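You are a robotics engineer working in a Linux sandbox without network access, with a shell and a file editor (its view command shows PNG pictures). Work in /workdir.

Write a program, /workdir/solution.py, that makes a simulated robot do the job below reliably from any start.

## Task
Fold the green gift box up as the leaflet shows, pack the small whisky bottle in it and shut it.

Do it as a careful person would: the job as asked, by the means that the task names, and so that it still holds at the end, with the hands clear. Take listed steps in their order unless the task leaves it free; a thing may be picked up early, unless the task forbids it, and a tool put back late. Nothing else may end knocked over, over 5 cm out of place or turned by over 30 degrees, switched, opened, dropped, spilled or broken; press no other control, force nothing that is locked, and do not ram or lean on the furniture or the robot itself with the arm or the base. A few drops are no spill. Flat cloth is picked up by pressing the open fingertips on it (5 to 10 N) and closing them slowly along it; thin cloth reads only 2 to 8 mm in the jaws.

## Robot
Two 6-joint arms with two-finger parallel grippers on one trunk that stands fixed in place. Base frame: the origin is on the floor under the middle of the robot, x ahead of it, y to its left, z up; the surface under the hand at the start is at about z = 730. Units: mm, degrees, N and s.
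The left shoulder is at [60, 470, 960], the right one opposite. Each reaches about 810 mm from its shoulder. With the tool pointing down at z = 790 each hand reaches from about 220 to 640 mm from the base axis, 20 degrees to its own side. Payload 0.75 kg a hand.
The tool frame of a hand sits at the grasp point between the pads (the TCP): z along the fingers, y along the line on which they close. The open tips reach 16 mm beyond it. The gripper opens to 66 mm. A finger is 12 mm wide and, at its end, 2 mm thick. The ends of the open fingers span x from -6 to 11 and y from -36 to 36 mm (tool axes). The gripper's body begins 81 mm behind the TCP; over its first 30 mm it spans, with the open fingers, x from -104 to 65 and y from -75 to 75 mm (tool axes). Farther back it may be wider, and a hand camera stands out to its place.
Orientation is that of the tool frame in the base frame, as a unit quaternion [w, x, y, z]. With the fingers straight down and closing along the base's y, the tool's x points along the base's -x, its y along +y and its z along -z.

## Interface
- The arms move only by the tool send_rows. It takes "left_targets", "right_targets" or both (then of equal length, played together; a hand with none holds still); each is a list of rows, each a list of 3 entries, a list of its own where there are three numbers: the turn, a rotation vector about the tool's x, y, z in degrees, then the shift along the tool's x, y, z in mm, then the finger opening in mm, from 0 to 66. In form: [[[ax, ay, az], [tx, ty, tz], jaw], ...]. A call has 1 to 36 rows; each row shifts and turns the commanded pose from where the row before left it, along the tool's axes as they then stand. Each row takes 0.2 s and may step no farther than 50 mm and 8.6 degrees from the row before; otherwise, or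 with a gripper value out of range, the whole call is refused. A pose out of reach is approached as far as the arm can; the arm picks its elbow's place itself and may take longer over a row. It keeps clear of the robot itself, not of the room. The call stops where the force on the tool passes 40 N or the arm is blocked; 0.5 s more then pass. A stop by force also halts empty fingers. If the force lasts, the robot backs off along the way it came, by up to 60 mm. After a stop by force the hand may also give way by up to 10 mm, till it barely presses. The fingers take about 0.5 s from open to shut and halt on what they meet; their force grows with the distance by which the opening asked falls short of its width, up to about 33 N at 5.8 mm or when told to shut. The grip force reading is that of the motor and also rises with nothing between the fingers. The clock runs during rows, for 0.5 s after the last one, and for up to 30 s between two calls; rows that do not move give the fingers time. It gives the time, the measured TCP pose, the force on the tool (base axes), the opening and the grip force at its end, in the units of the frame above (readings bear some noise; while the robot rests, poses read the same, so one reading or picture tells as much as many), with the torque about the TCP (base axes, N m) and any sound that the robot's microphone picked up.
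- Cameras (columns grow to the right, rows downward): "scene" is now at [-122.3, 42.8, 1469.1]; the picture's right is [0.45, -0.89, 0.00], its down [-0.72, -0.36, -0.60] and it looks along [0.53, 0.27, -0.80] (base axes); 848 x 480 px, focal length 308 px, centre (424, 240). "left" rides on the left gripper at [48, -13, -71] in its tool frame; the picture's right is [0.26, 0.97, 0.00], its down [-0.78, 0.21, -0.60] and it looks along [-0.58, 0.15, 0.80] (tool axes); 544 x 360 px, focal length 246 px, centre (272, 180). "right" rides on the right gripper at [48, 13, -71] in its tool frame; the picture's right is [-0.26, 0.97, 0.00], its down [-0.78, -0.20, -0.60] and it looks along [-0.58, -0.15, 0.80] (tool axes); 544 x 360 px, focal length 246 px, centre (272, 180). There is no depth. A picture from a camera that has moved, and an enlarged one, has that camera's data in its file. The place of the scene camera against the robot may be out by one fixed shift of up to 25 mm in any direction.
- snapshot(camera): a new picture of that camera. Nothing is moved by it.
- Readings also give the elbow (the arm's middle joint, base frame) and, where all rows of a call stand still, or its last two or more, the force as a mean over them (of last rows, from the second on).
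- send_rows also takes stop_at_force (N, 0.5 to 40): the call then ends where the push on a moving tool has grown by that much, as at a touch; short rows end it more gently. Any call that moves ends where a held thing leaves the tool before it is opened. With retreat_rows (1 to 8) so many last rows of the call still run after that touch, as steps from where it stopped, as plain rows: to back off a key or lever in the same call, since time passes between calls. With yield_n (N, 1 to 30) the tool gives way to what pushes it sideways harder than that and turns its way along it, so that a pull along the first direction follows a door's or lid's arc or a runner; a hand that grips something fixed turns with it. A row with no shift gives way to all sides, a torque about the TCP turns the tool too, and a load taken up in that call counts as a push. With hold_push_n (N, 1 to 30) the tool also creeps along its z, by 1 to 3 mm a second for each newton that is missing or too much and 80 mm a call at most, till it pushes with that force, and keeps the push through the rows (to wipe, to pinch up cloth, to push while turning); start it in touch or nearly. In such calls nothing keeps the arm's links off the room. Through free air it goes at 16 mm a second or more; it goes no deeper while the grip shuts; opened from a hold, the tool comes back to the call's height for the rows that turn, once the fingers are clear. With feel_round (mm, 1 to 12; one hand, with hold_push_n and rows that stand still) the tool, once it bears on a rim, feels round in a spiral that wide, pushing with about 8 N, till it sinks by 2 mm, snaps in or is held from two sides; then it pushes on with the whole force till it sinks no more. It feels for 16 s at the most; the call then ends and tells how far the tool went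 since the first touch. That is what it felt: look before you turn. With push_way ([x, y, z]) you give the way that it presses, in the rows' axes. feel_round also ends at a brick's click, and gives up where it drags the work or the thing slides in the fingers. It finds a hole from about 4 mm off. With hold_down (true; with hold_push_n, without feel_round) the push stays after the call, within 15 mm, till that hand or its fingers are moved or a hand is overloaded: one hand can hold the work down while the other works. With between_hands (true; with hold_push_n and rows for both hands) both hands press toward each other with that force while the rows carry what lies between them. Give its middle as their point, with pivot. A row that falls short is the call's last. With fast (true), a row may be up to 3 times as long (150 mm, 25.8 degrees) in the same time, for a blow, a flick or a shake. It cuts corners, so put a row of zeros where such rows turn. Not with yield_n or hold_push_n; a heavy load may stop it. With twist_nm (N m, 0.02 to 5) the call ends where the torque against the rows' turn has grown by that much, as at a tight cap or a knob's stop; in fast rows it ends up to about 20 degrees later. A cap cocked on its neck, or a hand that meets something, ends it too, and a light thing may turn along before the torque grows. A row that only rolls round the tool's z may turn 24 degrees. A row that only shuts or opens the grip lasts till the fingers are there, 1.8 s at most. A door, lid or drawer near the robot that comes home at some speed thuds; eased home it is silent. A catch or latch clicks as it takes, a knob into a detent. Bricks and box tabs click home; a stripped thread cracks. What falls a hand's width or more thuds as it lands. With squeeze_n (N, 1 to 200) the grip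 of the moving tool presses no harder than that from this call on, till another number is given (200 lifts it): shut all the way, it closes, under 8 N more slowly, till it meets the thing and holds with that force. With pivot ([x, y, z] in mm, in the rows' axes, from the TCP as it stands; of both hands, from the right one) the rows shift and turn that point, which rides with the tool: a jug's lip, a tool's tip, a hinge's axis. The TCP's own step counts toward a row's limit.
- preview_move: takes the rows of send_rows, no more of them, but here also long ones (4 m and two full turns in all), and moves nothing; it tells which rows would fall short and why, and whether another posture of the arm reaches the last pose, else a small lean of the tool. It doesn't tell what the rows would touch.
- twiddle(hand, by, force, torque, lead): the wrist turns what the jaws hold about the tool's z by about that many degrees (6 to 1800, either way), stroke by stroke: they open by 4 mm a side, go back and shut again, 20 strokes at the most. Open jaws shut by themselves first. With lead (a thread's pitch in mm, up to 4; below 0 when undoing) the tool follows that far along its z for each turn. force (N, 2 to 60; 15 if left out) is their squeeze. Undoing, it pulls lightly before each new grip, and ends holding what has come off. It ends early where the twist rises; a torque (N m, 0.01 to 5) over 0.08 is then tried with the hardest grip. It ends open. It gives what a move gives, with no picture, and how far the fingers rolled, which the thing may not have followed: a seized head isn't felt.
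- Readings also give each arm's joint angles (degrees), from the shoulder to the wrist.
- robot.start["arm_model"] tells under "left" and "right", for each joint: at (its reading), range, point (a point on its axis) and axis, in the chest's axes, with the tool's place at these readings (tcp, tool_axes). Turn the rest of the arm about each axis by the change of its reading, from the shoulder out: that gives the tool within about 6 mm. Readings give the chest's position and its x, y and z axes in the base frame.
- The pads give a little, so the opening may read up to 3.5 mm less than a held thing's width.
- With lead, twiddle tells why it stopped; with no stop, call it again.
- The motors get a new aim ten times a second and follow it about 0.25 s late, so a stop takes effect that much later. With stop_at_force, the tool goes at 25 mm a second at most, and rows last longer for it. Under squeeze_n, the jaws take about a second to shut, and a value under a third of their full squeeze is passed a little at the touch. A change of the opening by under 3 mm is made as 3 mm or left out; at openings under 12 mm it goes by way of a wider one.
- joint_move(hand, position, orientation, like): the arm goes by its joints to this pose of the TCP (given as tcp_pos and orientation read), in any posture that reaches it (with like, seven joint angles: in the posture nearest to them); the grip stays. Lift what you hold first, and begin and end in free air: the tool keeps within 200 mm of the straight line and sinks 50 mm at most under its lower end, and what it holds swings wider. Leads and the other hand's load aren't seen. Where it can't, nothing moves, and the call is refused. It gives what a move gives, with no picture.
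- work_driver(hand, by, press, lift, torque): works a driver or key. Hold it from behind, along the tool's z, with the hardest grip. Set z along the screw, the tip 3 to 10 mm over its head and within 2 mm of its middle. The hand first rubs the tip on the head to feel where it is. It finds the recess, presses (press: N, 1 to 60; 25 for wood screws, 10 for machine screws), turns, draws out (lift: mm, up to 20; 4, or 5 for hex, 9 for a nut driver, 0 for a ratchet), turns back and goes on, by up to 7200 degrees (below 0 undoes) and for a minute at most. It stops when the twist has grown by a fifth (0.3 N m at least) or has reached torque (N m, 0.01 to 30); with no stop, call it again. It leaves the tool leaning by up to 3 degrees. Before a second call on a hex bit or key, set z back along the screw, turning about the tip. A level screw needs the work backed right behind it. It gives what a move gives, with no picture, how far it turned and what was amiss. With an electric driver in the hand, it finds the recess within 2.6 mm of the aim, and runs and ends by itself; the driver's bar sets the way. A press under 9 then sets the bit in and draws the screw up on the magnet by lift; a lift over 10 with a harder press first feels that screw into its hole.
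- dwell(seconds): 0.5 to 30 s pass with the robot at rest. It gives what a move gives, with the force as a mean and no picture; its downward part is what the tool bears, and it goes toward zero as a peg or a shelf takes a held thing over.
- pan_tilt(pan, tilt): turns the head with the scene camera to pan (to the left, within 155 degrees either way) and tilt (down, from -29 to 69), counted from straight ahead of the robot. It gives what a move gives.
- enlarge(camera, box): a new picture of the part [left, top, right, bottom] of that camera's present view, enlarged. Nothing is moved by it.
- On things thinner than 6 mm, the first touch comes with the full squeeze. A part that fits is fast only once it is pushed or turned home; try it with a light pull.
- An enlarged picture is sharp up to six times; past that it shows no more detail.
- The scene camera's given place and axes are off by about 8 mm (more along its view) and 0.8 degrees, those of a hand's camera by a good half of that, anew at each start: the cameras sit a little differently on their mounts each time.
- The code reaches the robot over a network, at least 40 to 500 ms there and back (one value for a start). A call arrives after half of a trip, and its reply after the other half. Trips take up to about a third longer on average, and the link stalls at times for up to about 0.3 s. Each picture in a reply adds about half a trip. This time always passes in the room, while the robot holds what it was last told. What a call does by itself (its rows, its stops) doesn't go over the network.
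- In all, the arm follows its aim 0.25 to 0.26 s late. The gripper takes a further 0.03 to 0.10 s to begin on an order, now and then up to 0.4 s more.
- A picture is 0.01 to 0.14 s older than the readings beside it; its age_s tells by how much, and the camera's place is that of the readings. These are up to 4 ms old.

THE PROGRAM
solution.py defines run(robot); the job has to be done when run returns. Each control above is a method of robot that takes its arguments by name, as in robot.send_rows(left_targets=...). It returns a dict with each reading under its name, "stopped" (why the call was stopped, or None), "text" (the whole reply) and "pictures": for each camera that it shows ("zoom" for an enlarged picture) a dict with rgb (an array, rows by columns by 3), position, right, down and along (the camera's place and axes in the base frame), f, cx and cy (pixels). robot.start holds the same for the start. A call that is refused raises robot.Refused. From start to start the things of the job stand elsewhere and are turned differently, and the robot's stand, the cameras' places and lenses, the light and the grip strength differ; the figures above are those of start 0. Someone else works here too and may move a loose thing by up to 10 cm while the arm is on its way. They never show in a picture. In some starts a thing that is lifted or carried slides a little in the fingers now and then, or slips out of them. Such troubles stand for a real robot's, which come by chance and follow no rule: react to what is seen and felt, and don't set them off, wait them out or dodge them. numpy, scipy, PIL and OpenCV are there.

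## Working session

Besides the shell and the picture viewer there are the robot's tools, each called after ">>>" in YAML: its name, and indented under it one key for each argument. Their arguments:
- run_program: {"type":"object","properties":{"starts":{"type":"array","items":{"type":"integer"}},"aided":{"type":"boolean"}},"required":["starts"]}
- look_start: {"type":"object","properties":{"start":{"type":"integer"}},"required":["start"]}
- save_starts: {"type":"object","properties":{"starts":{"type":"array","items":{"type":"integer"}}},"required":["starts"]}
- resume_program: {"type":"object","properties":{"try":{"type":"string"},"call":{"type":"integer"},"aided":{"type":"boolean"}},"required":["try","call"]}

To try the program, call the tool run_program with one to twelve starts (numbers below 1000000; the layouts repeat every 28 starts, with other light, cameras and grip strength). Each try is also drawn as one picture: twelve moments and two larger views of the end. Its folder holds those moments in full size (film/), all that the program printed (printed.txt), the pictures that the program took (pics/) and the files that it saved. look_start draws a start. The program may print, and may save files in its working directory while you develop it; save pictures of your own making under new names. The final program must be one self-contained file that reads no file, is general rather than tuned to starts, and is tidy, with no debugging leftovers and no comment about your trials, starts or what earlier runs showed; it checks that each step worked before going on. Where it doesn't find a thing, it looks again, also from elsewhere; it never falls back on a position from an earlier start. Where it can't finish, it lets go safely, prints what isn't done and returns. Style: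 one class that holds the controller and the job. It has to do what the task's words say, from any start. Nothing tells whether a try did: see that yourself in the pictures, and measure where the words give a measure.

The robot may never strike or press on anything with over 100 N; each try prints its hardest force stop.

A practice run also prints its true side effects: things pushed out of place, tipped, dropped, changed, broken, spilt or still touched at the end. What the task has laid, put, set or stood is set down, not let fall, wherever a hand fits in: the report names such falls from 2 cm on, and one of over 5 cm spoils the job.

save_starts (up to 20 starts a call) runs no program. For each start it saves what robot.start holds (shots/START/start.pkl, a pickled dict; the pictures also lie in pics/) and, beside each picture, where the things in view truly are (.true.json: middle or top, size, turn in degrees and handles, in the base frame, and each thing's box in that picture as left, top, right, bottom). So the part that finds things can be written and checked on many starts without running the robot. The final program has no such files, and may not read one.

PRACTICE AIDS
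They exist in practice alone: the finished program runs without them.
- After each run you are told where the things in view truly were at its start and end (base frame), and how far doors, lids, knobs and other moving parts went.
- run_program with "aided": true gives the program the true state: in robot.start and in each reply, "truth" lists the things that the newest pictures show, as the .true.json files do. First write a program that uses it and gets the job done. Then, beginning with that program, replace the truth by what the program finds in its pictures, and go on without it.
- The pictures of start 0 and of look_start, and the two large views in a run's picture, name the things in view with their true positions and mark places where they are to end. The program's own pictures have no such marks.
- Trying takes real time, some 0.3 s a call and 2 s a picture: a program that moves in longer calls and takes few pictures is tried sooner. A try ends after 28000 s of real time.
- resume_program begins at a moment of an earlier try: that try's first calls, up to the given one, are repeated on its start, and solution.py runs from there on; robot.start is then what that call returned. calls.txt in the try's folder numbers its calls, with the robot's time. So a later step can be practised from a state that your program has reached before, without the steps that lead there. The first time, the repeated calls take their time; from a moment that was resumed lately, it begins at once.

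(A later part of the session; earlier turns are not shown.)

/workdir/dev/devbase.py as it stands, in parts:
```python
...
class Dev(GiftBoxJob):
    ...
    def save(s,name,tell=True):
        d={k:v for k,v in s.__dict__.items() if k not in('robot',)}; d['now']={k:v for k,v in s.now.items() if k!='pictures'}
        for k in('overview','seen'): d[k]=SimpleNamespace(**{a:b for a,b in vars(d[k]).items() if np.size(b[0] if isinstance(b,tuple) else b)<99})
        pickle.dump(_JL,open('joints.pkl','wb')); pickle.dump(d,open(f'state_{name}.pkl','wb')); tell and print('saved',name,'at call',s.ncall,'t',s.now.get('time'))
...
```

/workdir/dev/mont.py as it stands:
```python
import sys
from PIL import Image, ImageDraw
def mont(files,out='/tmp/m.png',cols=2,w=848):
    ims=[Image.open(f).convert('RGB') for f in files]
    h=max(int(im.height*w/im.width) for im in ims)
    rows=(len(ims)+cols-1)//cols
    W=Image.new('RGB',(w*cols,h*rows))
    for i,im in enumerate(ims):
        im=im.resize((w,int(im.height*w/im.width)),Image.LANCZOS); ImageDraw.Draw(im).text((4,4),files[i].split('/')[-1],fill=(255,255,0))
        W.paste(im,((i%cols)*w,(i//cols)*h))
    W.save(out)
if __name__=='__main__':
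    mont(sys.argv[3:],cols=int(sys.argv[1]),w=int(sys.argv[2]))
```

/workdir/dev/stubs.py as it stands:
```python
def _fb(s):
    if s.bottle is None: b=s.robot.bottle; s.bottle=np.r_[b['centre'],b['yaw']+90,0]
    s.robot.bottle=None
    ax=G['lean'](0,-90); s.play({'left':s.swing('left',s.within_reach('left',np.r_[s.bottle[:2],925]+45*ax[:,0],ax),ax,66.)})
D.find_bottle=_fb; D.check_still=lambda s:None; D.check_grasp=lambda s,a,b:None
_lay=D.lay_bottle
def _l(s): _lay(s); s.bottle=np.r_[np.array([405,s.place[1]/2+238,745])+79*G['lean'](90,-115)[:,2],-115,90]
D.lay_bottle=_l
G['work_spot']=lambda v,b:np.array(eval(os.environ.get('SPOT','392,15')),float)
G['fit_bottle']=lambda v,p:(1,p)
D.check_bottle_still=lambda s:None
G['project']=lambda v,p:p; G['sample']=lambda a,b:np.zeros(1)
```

View /workdir/runs/065_start63/film.png

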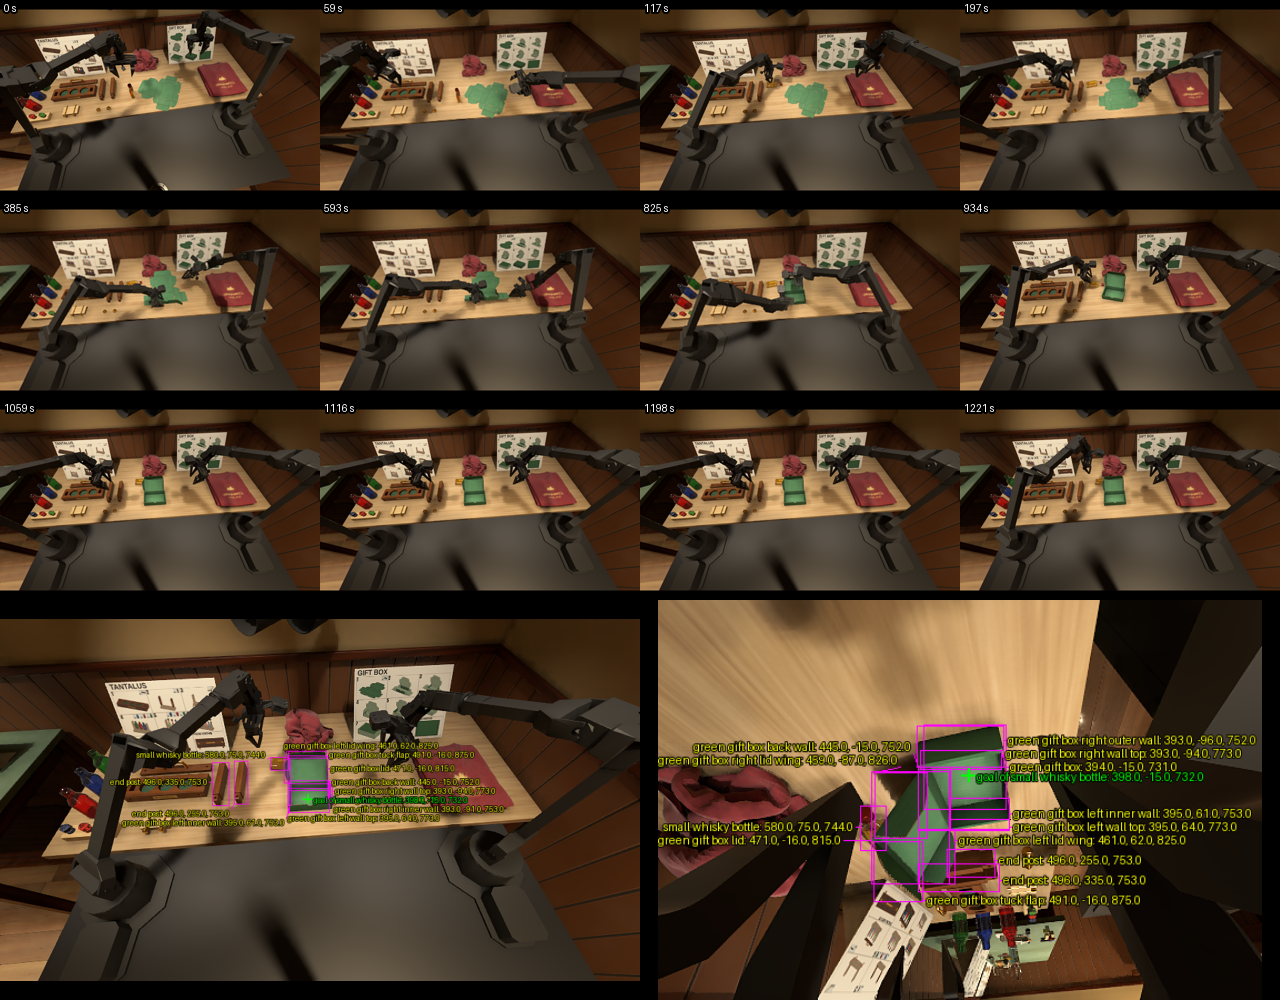

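```bash
cd /workdir && P=runs/065_start63/pics; python3 dev/mont.py 3 560 $P/504_zoom.png $P/508_zoom.png $P/513_zoom.png $P/516_zoom.png $P/517_left.png $P/519_zoom.png $P/528_zoom.png $P/529_left.png $P/535_zoom.png $P/539_zoom.png $P/540_zoom.png $P/541_left.png; grep -n "" runs/065_start63/calls.txt | sed -n 470,520p | cut -c1-180
```

```text
470:470 922.9 s enlarge
471:471 924.7 s send_rows
472:472 926.1 s send_rows
473:473 929.0 s send_rows
474:474 930.6 s send_rows
475:475 932.0 s send_rows
476:476 934.4 s send_rows
477:477 934.4 s snapshot
478:478 936.7 s send_rows
479:479 936.7 s enlarge
480:480 936.8 s snapshot
481:481 940.0 s send_rows
482:482 940.7 s send_rows
483:483 941.5 s send_rows
484:484 942.3 s send_rows
485:485 943.0 s send_rows
486:486 943.1 s enlarge
487:487 944.5 s send_rows
488:488 947.7 s send_rows
489:489 951.1 s send_rows
490:490 951.1 s enlarge
491:491 951.5 s enlarge
492:492 951.7 s snapshot
493:493 951.8 s snapshot
494:494 954.5 s send_rows
495:495 954.6 s enlarge
496:496 957.1 s send_rows
497:497 958.0 s send_rows
498:498 958.7 s send_rows
499:499 960.1 s send_rows
500:500 960.1 s enlarge
501:501 963.0 s send_rows
502:502 964.4 s send_rows
503:503 967.2 s send_rows
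504:504 970.1 s send_rows
505:505 970.2 s enlarge
506:506 970.5 s snapshot
507:507 973.9 s send_rows
508:508 974.0 s enlarge
509:509 974.1 s snapshot
510:510 978.5 s send_rows
511:511 979.3 s send_rows
512:512 980.0 s send_rows
513:513 980.8 s send_rows
514:514 981.6 s send_rows
515:515 981.6 s enlarge
516:516 983.1 s send_rows
517:517 986.2 s send_rows
518:518 989.8 s send_rows
519:519 989.9 s snapshot
520:520 993.2 s send_rows
```

View /tmp/m.png

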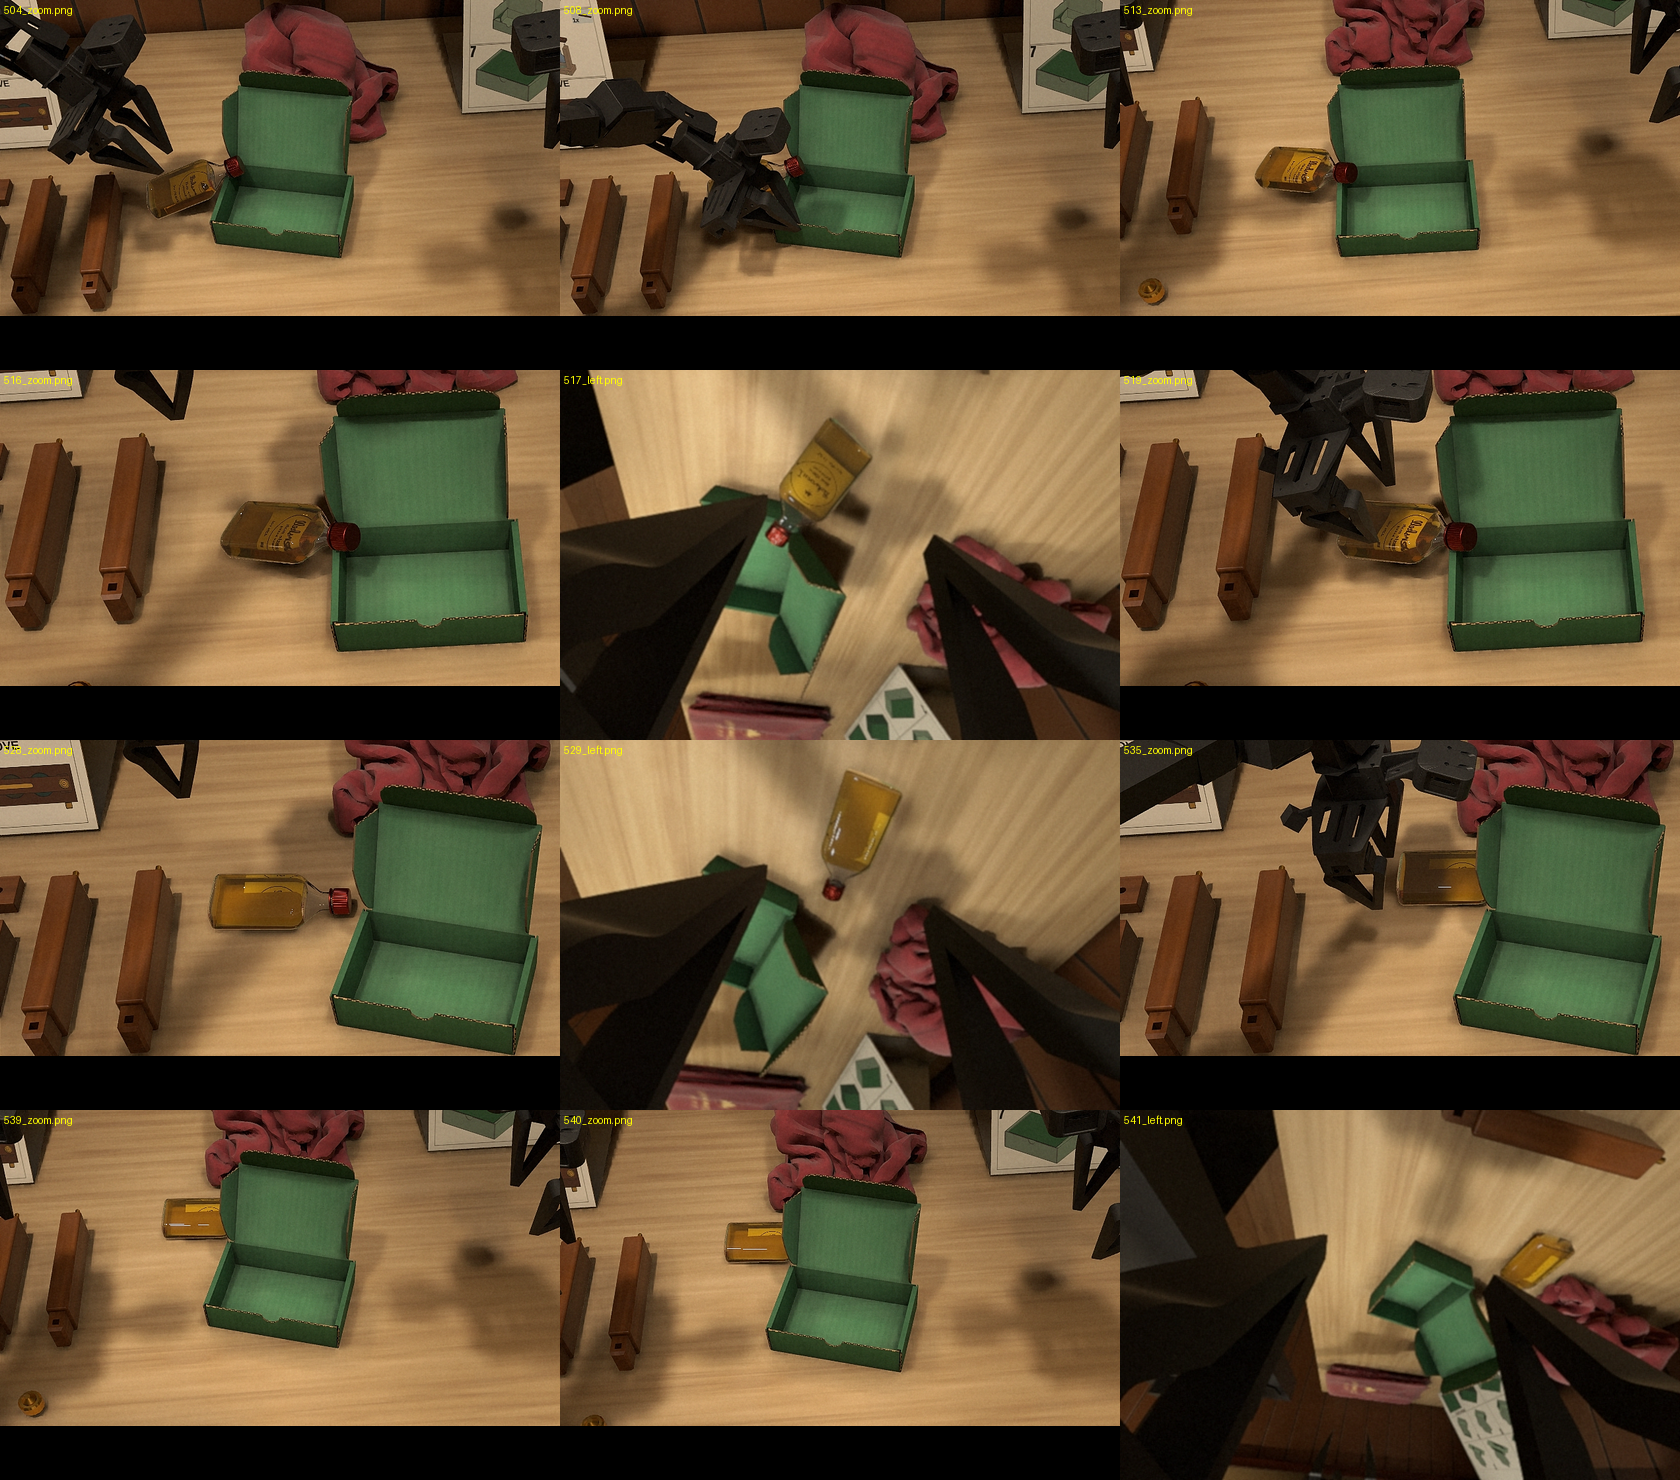

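```bash
cd /workdir && P=runs/065_start63/pics; python3 dev/mont.py 3 560 $P/474_zoom.png $P/479_zoom.png $P/480_left.png $P/482_zoom.png $P/486_zoom.png $P/487_zoom.png $P/488_left.png $P/489_right.png $P/498_zoom.png
```

```text
(no output)
```

View /tmp/m.png

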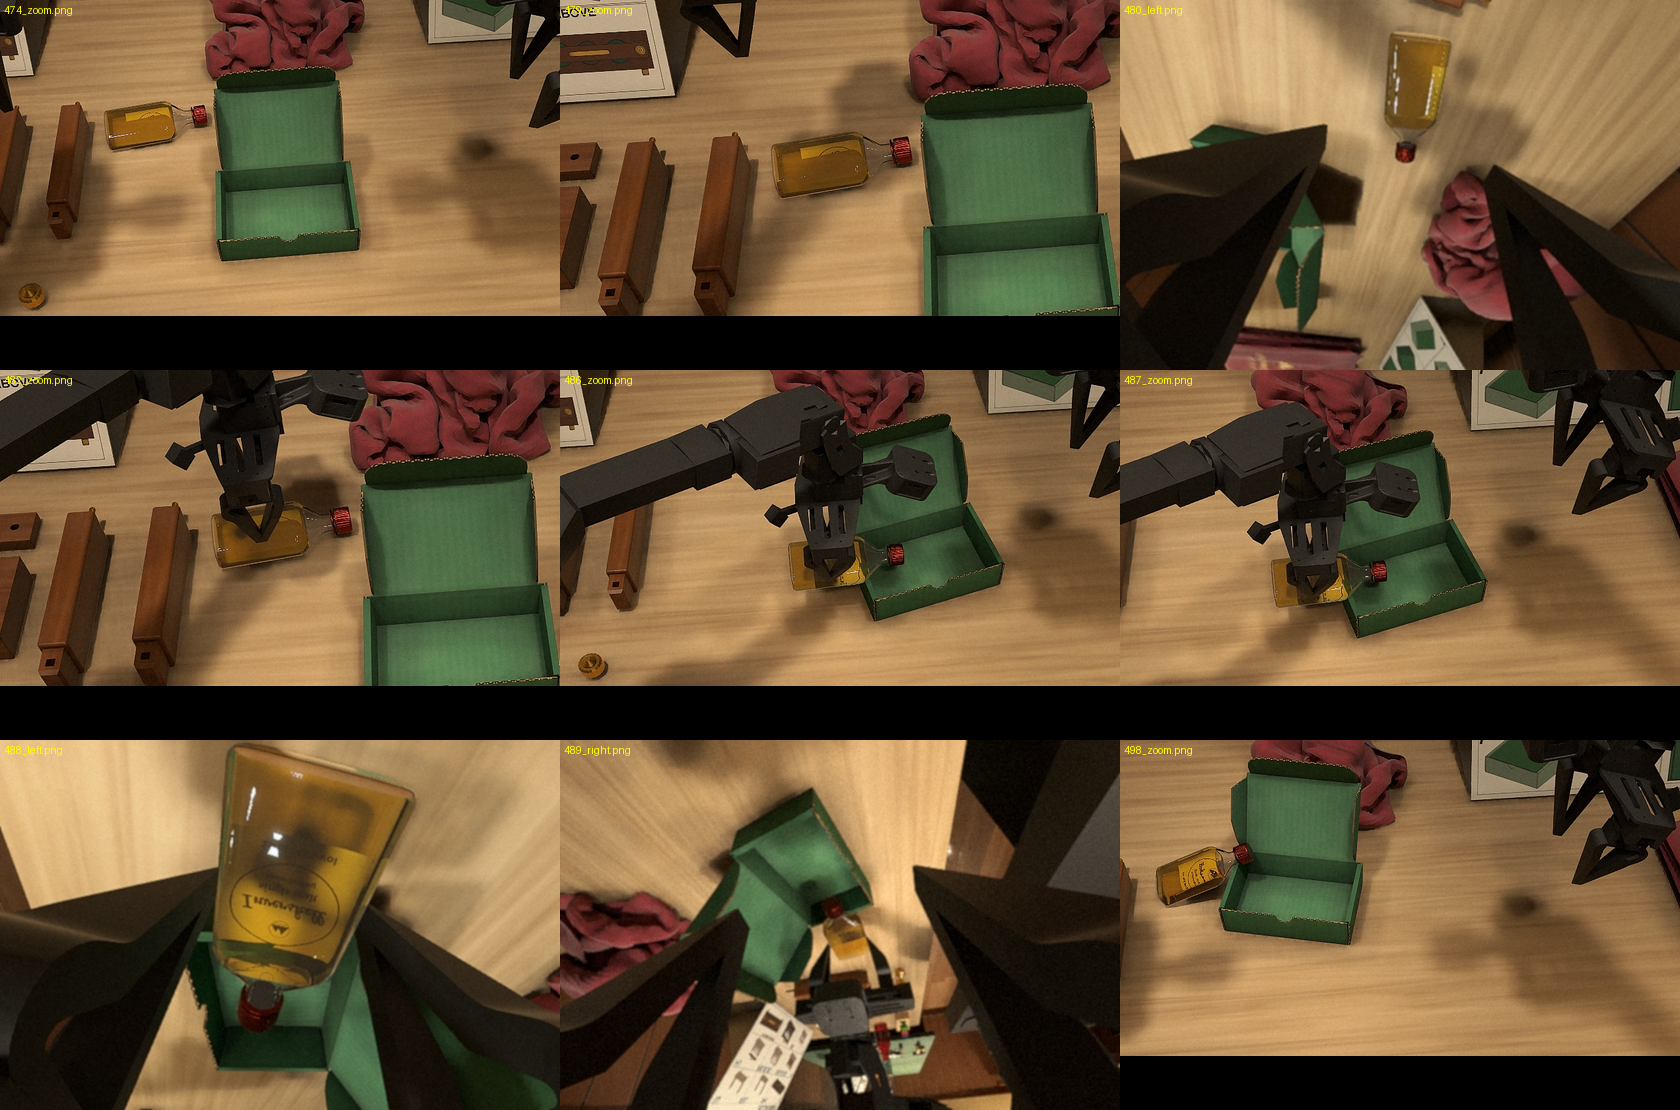

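```bash
cd /workdir && cat src/00_head* && cat dev/e44.py && cat dev/e42.py
```

```text
"""Folds the green roll-end gift box, lays the whisky bottle in it and shuts the lid.

Lengths are in mm, angles in degrees. The box frame has its origin in the middle of the box's floor at table height,
X along the long side, Y toward the lid and Z up. A hand's pose is that of the point between its fingertips.
"""
import re
from contextlib import suppress
from itertools import product
from types import SimpleNamespace

import cv2
import numpy as np
from scipy.optimize import least_squares, minimize
from scipy.spatial.transform import Rotation

HANDS = ("left", "right")
SIDE = {"left": -1, "right": 1}                          # sign of a hand's own side along the box's X
UP = np.array([0., 0., 1.])
TABLE = 730.
CARD = 1.6
EASY_PLACE = (388., 12.)                                 # where both hands reach all round the box
TIP = 16.                                                # the fingertips reach this far beyond the TCP
JOINTS = [0, 1, 3, 4, 5, 6]                              # entries of a joint reading that move
FRICTION = np.array([.3, 1.4, .41, .12, .09, .3])        # degrees that a joint trails (the second: per m of lever)
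SAG = np.array([0., 2.67, 1.23, 0., 1.6, 0.])            # degrees that a joint sags per m of the hand's lever
GIVE = np.array([.8, .216, .25, 3., 1.5, 5.])            # degrees that a joint yields per N m

# Outermost points of a hand, from its fingertips.
HULL = np.array([(0, 0, 0), (-104, 0, -112), (65, 0, -85)] + [(x, y, -97) for x in (-32, 32) for y in (-75, 75)])

# How far the readings may be out: an arm's six joints, its camera's place and turn, its base; the scene camera's.
ERROR_SPREAD = {**dict.fromkeys(HANDS, np.array([2, .5, .5, 4, 2.5, 2.5, 4, 4, 4, .4, .4, .4, 3, 3, 2])),
                "scene": np.array([16, 16, 16, .6, .6, .6])}
WOOD = np.array([-.2, .37])                              # usual log(green / red) and log(green / blue) of the table
EDGE_NOISE = 1.5                                         # pixels
BOTTLE_SEEN = .06                                        # least product of the whisky's and the cap's match
GRID = 3.                                                # spacing of the GROUND points, which cover the table top
GROUND = np.array([[(x, y, TABLE) for y in np.arange(-510, 511, GRID)] for x in np.arange(150, 820, GRID)])

# Rough outline of the flat blank.
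OUTLINE = np.array([(0, -81), (11, -92), (100, -90), (124, -75), (124, -48), (167, -45), (167, 45), (124, 48),
                    (124, 75), (100, 90), (78, 94), (105, 135), (105, 175), (68, 190), (65, 216), (46, 228)])
OUTLINE = np.float32([*OUTLINE, *OUTLINE[::-1] * [-1, 1]])

# Panels of the blank: the panel that each hangs on, the middle of its crease, and its outline when flat.
PANELS = {
    "floor": (None, (0, 0), [(80.8, -51), (80.8, 51)]),
    "front": ("floor", (0, -51), [(0, -81.4), (7.8, -84.6), (11, -92.4), (78.4, -92.4), (78.4, -51)]),
    "back": ("floor", (0, 51), [(78.4, 51), (78.4, 93)]),
    "lid": ("back", (0, 93), [(72.6, 93), (72.6, 192.3)]),
    "tuck": ("lid", (0, 192.3), [(67.8, 192.3), (67.8, 206), (65.5, 216), (57, 225.5), (46, 228.7)])}
PANELS = {name: (parent, crease, half + [(-x, y) for x, y in half[::-1] if x])
          for name, (parent, crease, half) in PANELS.items()}
PANELS.update({
    f"{hand} {name}": (parent.format(hand), (side * crease[0], crease[1]), [(side * x, y) for x, y in outline[::side]])
    for hand, side in SIDE.items() for name, (parent, crease, outline) in {
        "front ear": ("front", (78.4, -72.5), [(78.4, -91), (100.5, -89.5), (124.5, -75), (124.5, -56), (121, -52.5),
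                                               (78.4, -52.5)]),
        "back ear": ("back", (78.4, 72.5), [(78.4, 52.5), (121, 52.5), (124.5, 56), (124.5, 75), (100.5, 89.5),
                                            (78.4, 91)]),
        "outer": ("floor", (80.8, 0), [(80.8, -51), (122.8, -51), (122.8, 51), (80.8, 51)]),
        "top": ("{} outer", (122.8, 0), [(122.8, -48.5), (127.7, -48.2), (127.7, 48.2), (122.8, 48.5)]),
        "inner": ("{} top", (127.7, 0), [(127.7, -48.2), (167, -45.5), (167, 45.5), (127.7, 48.2)]),
        "wing": ("lid", (72.6, 142), [(72.6, 95), (81, 98), (90.5, 108), (105.3, 135.5), (105.3, 175.5),
                                      (72.6, 187)])}.items()})
CREASES = list(PANELS)[1:]
SQUARE = (80, 104)                                       # a crease that rests between these angles counts as folded

# Angles through which each kind of crease is looked for.
SWEEP = {"front": (0, 120), "back": (0, 120), "ear": (-60, 110), "outer": (0, 100), "top": (0, 100), "inner": (0, 100),
         "wing": (-20, 96), "lid": (-60, 95), "tuck": (-10, 110)}

# The whisky and the cap, as rings round the bottle's middle: x through its thickness, y across its width, z to the cap.
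RING = np.array([(np.cos(a), np.sin(a)) for a in np.radians(np.arange(7.5, 360, 15))])
WHISKY = np.array([(*point, z) for z, half in ((-63, (12.5, 27)), (12, (12.5, 27)), (22, (12, 22)))
                   for point in np.sign(RING) * np.abs(RING) ** .55 * half])
CAP = np.array([(*point, z) for z in (47.5, 66) for point in 12 * RING])


class Failed(Exception):
    """A step could not be done."""


def unit(v):
    v = np.asarray(v, float)
    return v / np.maximum(np.linalg.norm(v, axis=-1, keepdims=True), 1e-9)


def turn(vector):
    """Rotation matrix of a rotation vector in degrees."""
    return cv2.Rodrigues(np.radians(np.asarray(vector, float)))[0]


def turn_of(matrix):
    """Rotation vector in degrees of a rotation matrix."""
    return np.degrees(Rotation.from_matrix(matrix).as_rotvec())


def nearest_rotation(matrix):
    u, _, vt = np.linalg.svd(matrix)
    return u @ vt


def cross(a, b):
    return a[..., [1, 2, 0]] * b[..., [2, 0, 1]] - a[..., [2, 0, 1]] * b[..., [1, 2, 0]]


def lean(tilt, heading, roll=0.):
    """Tool axes with the fingers `tilt` off straight down toward `heading`; at roll 0 the hand camera is underneath."""
    return turn([0, 0, heading]) @ turn([0, 180 - tilt, 0]) @ turn([0, 0, roll])


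DRAG = {hand: lean(25, 85 * side) for hand, side in SIDE.items()}      # tool axes for sliding the blank


def wrap(angle, period=360.):
    return (angle + period / 2) % period - period / 2


def fold(angles):
    """Turn and shift that take each panel from the flat blank to its place at these crease angles."""
    places = {}
    for name, (parent, (x, y), _) in PANELS.items():
        rot, shift = places.get(parent, (np.eye(3), np.zeros(3)))
        if parent:
            crease, outward = np.array([x, y, CARD / 2]), np.array([np.sign(x), 0 if x else np.sign(y), 0])
            bend = turn(cross(outward, UP) * angles.get(name, 0.))
            rot, shift = rot @ bend, shift + rot @ (crease - bend @ crease)
        places[name] = rot, shift
    return places


def run(robot):
    import os
    j=Dev.load(robot,os.environ['ST']); j.bottle=np.array(eval(os.environ['BOT']),float); j.pack_bottle()
def run(robot):
    j=Dev.load(robot,'/workdir/runs/056_start2/state_117.pkl'); j.overview=j.look('scene')
    j.VERBOSE=('fold_front','bend_back','fold_ears','roll_side'); j.stages('raise_walls','roll_sides')
```

```bash
cd /workdir && sed -n '/def bottle/,$p' src/05_vision* | head -150; cat src/60_lid*
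```

```text
def bottle_parts(pose):
    """Whisky and cap in the base frame for a pose: the middle, a heading and a tilt (0 standing, 90 lying)."""
    rot = turn([0, 0, pose[3]]) @ turn([0, pose[4], 0])
    return WHISKY @ rot.T + pose[:3], CAP @ rot.T + pose[:3]


def bottle_match(views, pose):
    """For body and cap: how much more of its colour lies within its outline than round it, from -1 to 1.

    The body is amber, or amber and pale where its label faces the camera."""
    scales, weights = np.array([(.3, .6, .8, .92, 1.08, 1.2, 1.5), (.15, .15, .3, .4, -.45, -.3, -.25)])
    match = np.zeros(2)
    for view in views:
        rings = []
        for points in bottle_parts(pose):
            hull = cv2.convexHull(np.float32(project(view, points)))[:, 0] @ [1, 1j]
            run = np.cumsum(np.abs(hull - np.roll(hull, 1)))
            rim = np.interp(np.arange(80) / 80 * run[-1], run, hull, period=run[-1])
            grown = rim.mean() + np.outer(scales, rim - rim.mean())
            rings.append(np.dstack([grown.real, grown.imag]))
        amber, pale, red = (sample(image, ring).mean(axis=1) @ weights
                            for image, ring in ((view.amber, rings[0]), (view.pale, rings[0]), (view.red, rings[1])))
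        match += amber + np.clip(pale, 0, 4 * max(amber, 0)), red
    return match / len(views)


def fit_bottle(views, pose):
    """Draws a pose onto the bottle, at its height and tilt. Gives how well whisky and cap then match, and the pose."""
    def moved(by):
        return pose + [by[0], by[1], 0, by[2], 0]

    simplex = np.r_[np.zeros((1, 3)), np.diag([5, 5, 10])]
    best = minimize(lambda by: -bottle_match(views, moved(by)) @ [2, 1], np.zeros(3), method="Nelder-Mead",
                    options={"initial_simplex": simplex, "xatol": .2, "fatol": 1e-3}).x
    return bottle_match(views, moved(best)).clip(0).prod(), moved(best)


def search_bottle(views):
    """Tries the bottle, standing and lying, with its cap on every small red spot. Gives the best pose, or None."""
    poses = []
    for view in views:
        size = 8 * view.focus / np.linalg.norm(view.position - [430, 150, TABLE + 70])
        spots = cv2.GaussianBlur(view.red, (0, 0), size * .7) - cv2.GaussianBlur(view.red, (0, 0), size * 2)
        spots[spots < cv2.dilate(spots, np.ones((15, 15)))] = 0
        for row, column in sorted(np.argwhere(spots > .08), key=lambda spot: -spots[tuple(spot)])[:40]:
            ray = view.axes @ np.r_[([column, row] - view.centre) / view.focus, 1]
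            for tilt, height, headings in (0, 123, range(0, 180, 20)), (90, 15, range(0, 360, 15)):
                cap = view.position + ray * (TABLE + height - view.position[2]) / ray[2]
                if 200 < cap[0] < 700 and abs(cap[1]) < 450:
                    poses += [np.r_[cap + 57 * lean(-tilt, heading)[:, 2], heading, tilt] for heading in headings]
    poses.sort(key=lambda pose: -bottle_match(views, pose).clip(0).prod())
    match, pose = max((fit_bottle(views, pose) for pose in poses[:6]), key=lambda entry: entry[0], default=(0, None))
    return pose if match > BOTTLE_SEEN else None


def work_spot(view, bottle):
    """Place for the box at which the blank, the hands beside it and the bottle laid by are clear of other things."""
    clear = (np.hypot(view.greener, view.yellower) < .2) | (view.vote > 0) & (view.greener < .8)
    clear = np.maximum(clear, cv2.dilate(paint(clear.shape, [cv2.convexHull(np.float32(project(view, part)))
                                                             for part in bottle_parts(bottle)]), np.ones((9, 9))))
    blocked = cv2.morphologyEx(1 - sample(np.float32(clear), project(view, GROUND)), cv2.MORPH_OPEN, np.ones((4, 4)))
    room = np.array([(-108, -140), (-40, -342), (100, -342), (240, -80),
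                     (240, 90), (205, 342), (-40, 342), (-108, 140)])
    needed = np.float32(paint((231, 231), [room[:, ::-1] / GRID + 115]))
    overlap = cv2.filter2D(blocked, -1, needed, borderType=cv2.BORDER_REPLICATE)
    x, y = GROUND[..., 0], GROUND[..., 1]
    cost = overlap + .02 * (x - EASY_PLACE[0]) ** 2 + .005 * (y - EASY_PLACE[1]) ** 2
    in_reach = (x > 356) & (x < 406) & (y > -106) & (y < 85)
    return GROUND[in_reach][cost[in_reach].argmin(), :2]

    # ---------------------------------------------------------------- lid

    def on_lid(self, x, along, out, angle):
        """Point `along` mm from the lid's crease and `out` mm off its outer face."""
        return self.spot("lid", x, 93 + along, out, {"back": self.crease["back"], "lid": angle})

    def fold_wing(self, hand, holder, gap):
        """Folds a wing in while the other hand holds the lid upright and presses the box on the table through it."""
        side, upright = SIDE[hand], 90 - self.crease["back"]
        grip, axes = self.on_lid(side * 28, 86, -CARD / 2, self.crease["lid"]), self.aimed(35, 90 - side * 90)
        self.pinch(holder, grip, axes, (-side * 55, 0, 78), watch=True)
        self.go(holder, self.on_lid(side * 28, 86, -CARD / 2, upright), push=-12 * UP, speed=5.)
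        self.crease["lid"] = upright
        self.check_held()
        sweep = [(26, -12), (26, -1), (26, 7), (23, 15), (18, 21), (11, 26), (3, 27), (-5, 26), (-14, 21)]
        self.fold_flap(hand, self.on_lid(side * 72.6, 58, -CARD / 2, upright), self.way(side, 0, 0), self.way(0, -1, 0),
                       self.aimed(62, 90 + 90 * side), sweep, gap, force=1.5, speed=4.)
        self.crease[f"{hand} wing"] = 87
        self.withdraw(hand, (side * 25, 0, 8), (side * 40, 0, 30))
        self.go(holder, push=-UP)
        self.release(holder, (-side * 20, 0, 30), (-side * 40, 0, 45))

    def fold_tuck(self, peak, back):
        """Takes the tuck flap by its edge, bends it forward to `peak` and the lid back, out of the bottle's way."""
        def place(lid, tuck, force=0.):
            point = self.spot("tuck", 28, 218, -CARD / 2, {"back": self.crease["back"], "lid": lid, "tuck": tuck})
            axes = turn(self.way(lid + tuck, 0, 0)) @ self.aimed(np.interp(lid + tuck, [0, 28], [27, 5]), 180)
            return point, axes, 0., force * unit(self.at(28, 51, 20) - point)

        hand, begin = "right", (self.crease["lid"], self.crease["tuck"], 0)
        self.pinch("left", self.at(-78.4, -8, 26), self.aimed(48, 90), (-30, -50, 75), (0, -20, 35), watch=True)
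        self.check_held()
        grip, axes = place(*begin)[:2]
        self.pinch(hand, grip, axes, self.local(grip - 60 * axes[:, 2]) - self.local(grip))
        stages = [(begin[0] + 4, 22, 1), (-15, 60, 2.5), (-45, peak - 10, 3.5), (back, peak, 3.5)]
        stages = [begin] + [stage for stage in stages if stage[1] > begin[1] + 8]
        entries = [entry for a, b in zip(stages, stages[1:]) for entry in np.linspace(a, b, 7)[1:]]
        self.play({hand: [place(*entry) for entry in entries]}, free=False)
        rest = .47 * back, .54 * peak, 0
        self.play({hand: [place(*entry) for entry in np.linspace(stages[-1], rest, 9)[1:]]}, free=False)
        self.crease.update(lid=rest[0], tuck=rest[1])
        self.release(hand, (3, -10, 22), (20, -25, 30))
        self.release("left", (0, -20, 35), (-40, -30, 40))

    def shut_lid(self):
        """Swings the lid down under one finger while the other steers the tuck flap in behind the front wall."""
        def swinging(lid, off=0.):
            """Path entry with the rear finger behind the lid's top; it rubs downward, so that the box stays put."""
            axes = self.aimed(np.interp(lid, [-15, 45], [28, 12]), 180)
            below = np.interp(lid, [-25, 30, 54], [10, 19, 21.3])
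            tip = self.on_lid(0, 99.3, 1 + off, lid) - below * self.way(*turn([max(lid, 0), 0, 0]) @ UP)
            return tip + self.way(0, -32, 0), axes, 64., self.way(0, -1, -1) * max(lid, 0) / 80

        def steering(lid, tuck, force=0., off=0.):
            """Path entry with one fingertip on the lid and the other on the tuck flap."""
            angles = {"back": self.crease["back"], "lid": lid, "tuck": tuck}
            upper, lower = self.on_lid(0, 78, 1, lid), self.spot("tuck", 0, 213 + 1.2 * off, 1.5 + off, angles)
            across = self.local(upper) - self.local(lower)
            tilt = np.degrees(np.arctan2(across[2], across[1]))
            axes = turn(self.way(tilt, 0, 0)) @ self.aimed(np.interp(tilt, [-10, 20], [12, 0]), 180)
            push = self.way(*fold(angles)["tuck"][0][:, 2]) * force - np.interp(lid, [57, 70], [1, 3]) * UP
            return (upper + lower) / 2, axes, np.linalg.norm(across) - 1.5, push

        hand, rest = "right", self.crease["tuck"]
        start, axes, jaw, _ = swinging(self.crease["lid"], 8)
        self.approach(hand, start - 80 * axes[:, 2], axes, jaw, start, watch=True)
        self.play({hand: [swinging(lid) for lid in np.linspace(self.crease["lid"], 54, 16)]}, free=False)
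        self.check_followed(hand, "the lid does not come down")
        self.crease["lid"] = 52
        self.check_held()
        backstop = lean(34, max(wrap(self.box[2]) - 21, -113), 180)
        self.hold("left", -10, 63, backstop, jaw=0., force=10., height=0.)
        self.check_held()
        self.crease["lid"] = 22                             # where it springs back to, unless it is shut
        entries = np.r_[np.linspace((58, rest, 0, 14), (59, rest, 0, 2), 5),
                        np.linspace((59, rest, 0, 0), (62, 112, 1.5, 0), 12)]
        path = self.line(hand, *steering(*entries[0]), speed=4., spin=3.)
        self.play({hand: path + [steering(*entry) for entry in entries]}, free=False)
        self.check_followed(hand, "the tuck flap does not fold")
        path = [steering(lid, np.interp(lid, [68, 78], [112, 104]), 1.5) for lid in range(63, 79, 2)]
        self.play({hand: path}, free=False)
        self.check_followed(hand, "the tuck flap does not go in")
        self.bear(hand, -UP, within=3.)
        _, axes, jaw, push = self.line(hand, push=self.arm[hand].push)[-1]
        tilt, path = np.degrees(np.arccos(-axes[2, 2])), []
        for f, lid in zip(np.r_[np.linspace(.1, 1, 10), 1, 1, 1, 1], np.r_[np.linspace(77, 83, 10), 86, 89, 91, 92]):
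            across = turn([tilt * (1 - f), 0, 0])           # the front finger rolls off as the rear one presses home
            position = self.on_lid(0, 78 + 8 * f, 1, lid) - self.way(*across[:, 1]) * (jaw + 10 * f) / 2
            path.append((position, turn(self.way(tilt * (1 - f), 0, 0)) @ self.aimed(0, 180), jaw + 10 * f,
                         push * max(1 - 2 * f, 0) + min(2 * f, 1) * (push[2] - (lid - 77) / 5) * UP))
        self.play({hand: path}, free=False)
        self.bear(hand, -UP, within=1.)
        self.crease.update(lid=90, tuck=90)
        self.withdraw(hand, (0, -8, 35), (0, -20, 40))
        self.withdraw("left", (-12, 15, 25), (-30, 10, 50))
```

```bash
cd /workdir && P=runs/065_start63/pics; python3 - <<'E'
from PIL import Image
P='runs/065_start63/pics/'
a=Image.open(P+'486_zoom.png').crop((300,130,700,400)).resize((1000,675),Image.LANCZOS)
b=Image.open(P+'489_right.png').crop((190,90,370,270)).resize((675,675),Image.LANCZOS)
c=Image.open(P+'488_left.png').resize((816,540),Image.LANCZOS)
m=Image.new('RGB',(1675,1215)); m.paste(a,(0,0)); m.paste(b,(1000,0)); m.paste(c,(0,675)); m.save('/tmp/m.png')
E
cat dev/dry.py | head -120; ls dev
```

```text
# dry run of solution.py on a kinematic mock (vision stubbed); reports clearances.  usage: dry.py [-q] start... | runs/xxx/state_y.pkl
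import sys,os,pickle,json,glob,numpy as np,builtins,types
from scipy.spatial.transform import Rotation as Rot
args=[a if a.isdigit() else os.path.abspath(a) for a in sys.argv[1:] if a[0]!='-']; QUIET='-q' in sys.argv; LIM=int(os.environ.get('LIM',15))
os.makedirs('/tmp/dry',exist_ok=True); src=open('/workdir/solution.py').read()
os.chdir('/tmp/dry'); G={'__name__':'sol'}; exec(compile(src,'solution.py','exec'),G)
sys.path.insert(0,'/workdir/dev'); from hand import *
import hand as HM
GAP=float(os.environ.get('GAP',15))
class Mock:
    class Refused(Exception): pass
    def __init__(s,arg):
        s.start=pickle.load(open(f'/workdir/shots/{arg if arg.isdigit() else int(arg.split("_start")[1].split("/")[0])%28}/start.pkl','rb')); s.bottle=None
        if arg.isdigit():
            T=json.load(open(glob.glob(f'/workdir/shots/{arg}/pics/*scene.true.json')[0]))['things']; s.box=np.array([*T[0]['centre'][:2],T[0]['yaw']])
            s.bottle=[t for t in T if 'whisky' in t['name']][0]
        else:
            st=pickle.load(open(arg,'rb')); s.start.update(st['now'])
        s.r=dict(s.start); s.n=0; s.t=0; s.worst={}
        s.k=G['GiftBoxJob'].__new__(G['GiftBoxJob']); G['GiftBoxJob'].__init__(s.k,s)
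        if not arg.isdigit():
            for h in s.k.arm: s.k.arm[h].sent=st['arm'][h].sent
        s.cmd={h:[a.sent[0]-16*a.sent[1][:,2],a.sent[1]] for h,a in s.k.arm.items()}; s.q={h:a.q for h,a in s.k.arm.items()}; s.jaw={h:s.r[h+'_grip_width'] for h in s.q}
    def rep(s,**k):
        s.n+=1; return {**s.r,'stopped':None,'text':'heard: click' if 'squeeze_n' in k.pop('a',{}) else '','pictures':{},**k}
    def send_rows(s,**a):
        nr=max(len(v) for k,v in a.items() if k.endswith('targets')); assert nr<=36; w={}; job=G.get('JOB')
        pl=G['fold'](job.crease); P=[]
        if job.box is not None:
            for n in G['PANELS']:
                o=np.array(G['PANELS'][n][2],float); o=np.concatenate([np.linspace(u,v,8) for u,v in zip(o,np.roll(o,1,0))]); o=np.concatenate([o.mean(0)+(o-o.mean(0))*f for f in (1,.8,.6,.4,.2)])
                P.append(np.c_[o,0*o[:,0]]@pl[n][0].T+pl[n][1])
            tree=cKDTree(np.concatenate(P)@G['turn']([0,0,job.box[2]]).T+job.at(0,0,0))
        for i in range(nr):
            B={}
            for h in s.q:
                p,R=s.cmd[h]
                if h+'_targets' in a:
                    r=a[h+'_targets'][i]; assert np.linalg.norm(r[0])<=8.6 and np.linalg.norm(r[1])<=50 and 0<=r[2]<=66
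                    p=p+R@r[1]; R=R@Rot.from_rotvec(np.radians(r[0])).as_matrix(); s.cmd[h]=[p,R]; s.jaw[h]=r[2]
                    s.q[h],m=s.k.solve(h,p+16*R[:,2],R,s.q[h]); w['reach '+h]=min(w.get('reach '+h,99),5-m if m>1 else 99)
                    x=Rot.from_matrix(R).as_quat(); q=s.q[h]
                    s.r.update({h+'_tcp_pos':p.tolist(),h+'_orientation':[x[3],*x[:3]],h+'_grip_width':r[2],h+'_joint angles':[*q[:2],0,*q[2:]]})
                tip,R,pts,_=s.k.chain(h,s.q[h]+job.arm[h].offset); tip=tip+job.arm[h].shift; tip[2]=max(tip[2],730)
                B[h]=(tip,R,s.jaw[h],pts)
            for h,(tip,R,jaw,_) in B.items():
                if len(P): w['box '+h]=min(w.get('box '+h,99),tree.query(BODY[h]@R.T+tip,distance_upper_bound=40)[0].min()-4)
                if s.bottle:
                    c=(cloud(h,tip,R,jaw)-s.bottle['centre'])@G['turn']([0,0,s.bottle['yaw']])
                    w['bottle '+h]=min(w.get('bottle '+h,99),*[np.linalg.norm(np.maximum(np.abs(c-[0,0,z])-e,0),axis=1).min() for z,e in((-18,[29,14.5,48]),(48,[12,12,18]))])
                if job.bottle is not None and job.bottle[4] and not np.abs(job.bottle[:3]-job.siding).max()>1 and any(job.crease.values()) and job.crease['lid']>-20:
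                    c=(cloud(h,tip,R,jaw)-job.bottle[:3])@G['turn']([0,0,job.bottle[3]])
                    w['parked']=min(w.get('parked',99),*[np.linalg.norm(np.maximum(np.abs(c-[z,0,0])-e,0),axis=1).min() for z,e in((-18,[48,29,14.5]),(48,[18,12,12]))])
                w['sing '+h]=min(w.get('sing '+h,99),abs(s.q[h][4]))
            HM.TEE=349-GAP; HM.POST=349+GAP
            for k,v in clearances(B).items(): w[k]=min(w.get(k,999),v)
        s.t+=nr*.2+.6
        bad={k:round(float(v)) for k,v in w.items() if v<8}
        f=sys._getframe(); names=[]
        while f: names.append(f.f_code.co_name); f=f.f_back
        names=[n for n in names if n not in('send_rows','call','play','go','run','<module>','settle','<lambda>','stages','logged','in_place','square_up','ensure','bring','prepare','raise_walls','fold_all_ears','roll_sides','fold_lid_flaps','pack','shut')]
        if bad and not QUIET: builtins.print('call',s.n+1,names[::-1],bad)
        for k,v in w.items():
            if v<s.worst.get(k,(LIM,))[0]: s.worst[k]=(round(float(v)),names[-1] if names else '',s.n+1)
        return s.rep(a=a)
    def pan_tilt(s,**k): return s.rep()
    def snapshot(s,**k): return s.rep()
    def dwell(s,**k): return s.rep()
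D=G['Dev']; G['FRICTION']*=0; G['SAG']*=0; D.learn=lambda s,h:None
def locate(s,*a,**k):
    if s.box is None: s.box=s.robot.box
    if a and a[0]=={'front':(0,80)}: s.crease['front']=40
    s.seen=s.overview=types.SimpleNamespace(source='scene',red=0); s.robot.n+=1; return 0.
D.locate=locate; D.look=lambda s,source,*a,**k:(s.robot.rep(),types.SimpleNamespace(source=source))[1]; D.sighting=lambda s,v:v; D.adjust=lambda s:None; D.peek=lambda s,*a,**k:None
if os.path.exists('/workdir/dev/stubs.py'): exec(open('/workdir/dev/stubs.py').read())
_row=G['GiftBoxJob'].row
def row(s,h,position,axes,jaw,push):
    G['JOB']=s; return _row(s,h,position,axes,jaw,push*0+1e-9*push)
G['GiftBoxJob'].row=row
for arg in args:
    m=Mock(arg); G['_LOG'].seek(0); G['_LOG'].truncate()
    try: G['run'](m); print(arg[-22:],open('log.txt').read().split('\nEND')[-1][:40].split('\n')[0] if '\nEND FAILED' in open('log.txt').read() else 'ok','calls',m.n,'time',round(m.t),m.worst)
    except G['Failed'] as e: print(arg,'FAILED',e,m.n,m.worst)
blank.py
devbase.py
dry.py
e1.py
e10.py
e11.py
e12.py
e13.py
e14.py
e15.py
e16.py
e17.py
e18.py
e19.py
e2.py
e20.py
e21.py
e22.py
e23.py
e24.py
e25.py
e26.py
e27.py
e28.py
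e29.py
e3.py
e30.py
e31.py
e32.py
e33.py
e34.py
e35.py
e36.py
e37.py
e38.py
e39.py
e4.py
e40.py
e41.py
e42.py
e43.py
e44.py
e45.py
e46.py
e5.py
e6.py
e7.py
e8.py
e9.py
fr.py
fr2.py
fr3.py
fr4.py
fr5.py
hand.py
jf.py
kin.py
lib0.py
loc.py
mont.py
off.py
pic.py
s15.py
stubs.py
sub.py
t1.py
t2.py
t3.py
t4.py
t5.py
t6.py
t7.py
v0.py
v1.py
v10.py
v2.py
v3.py
v4.py
v5.py
v6.py
v7.py
v8.py
v9.py
vis.py
```

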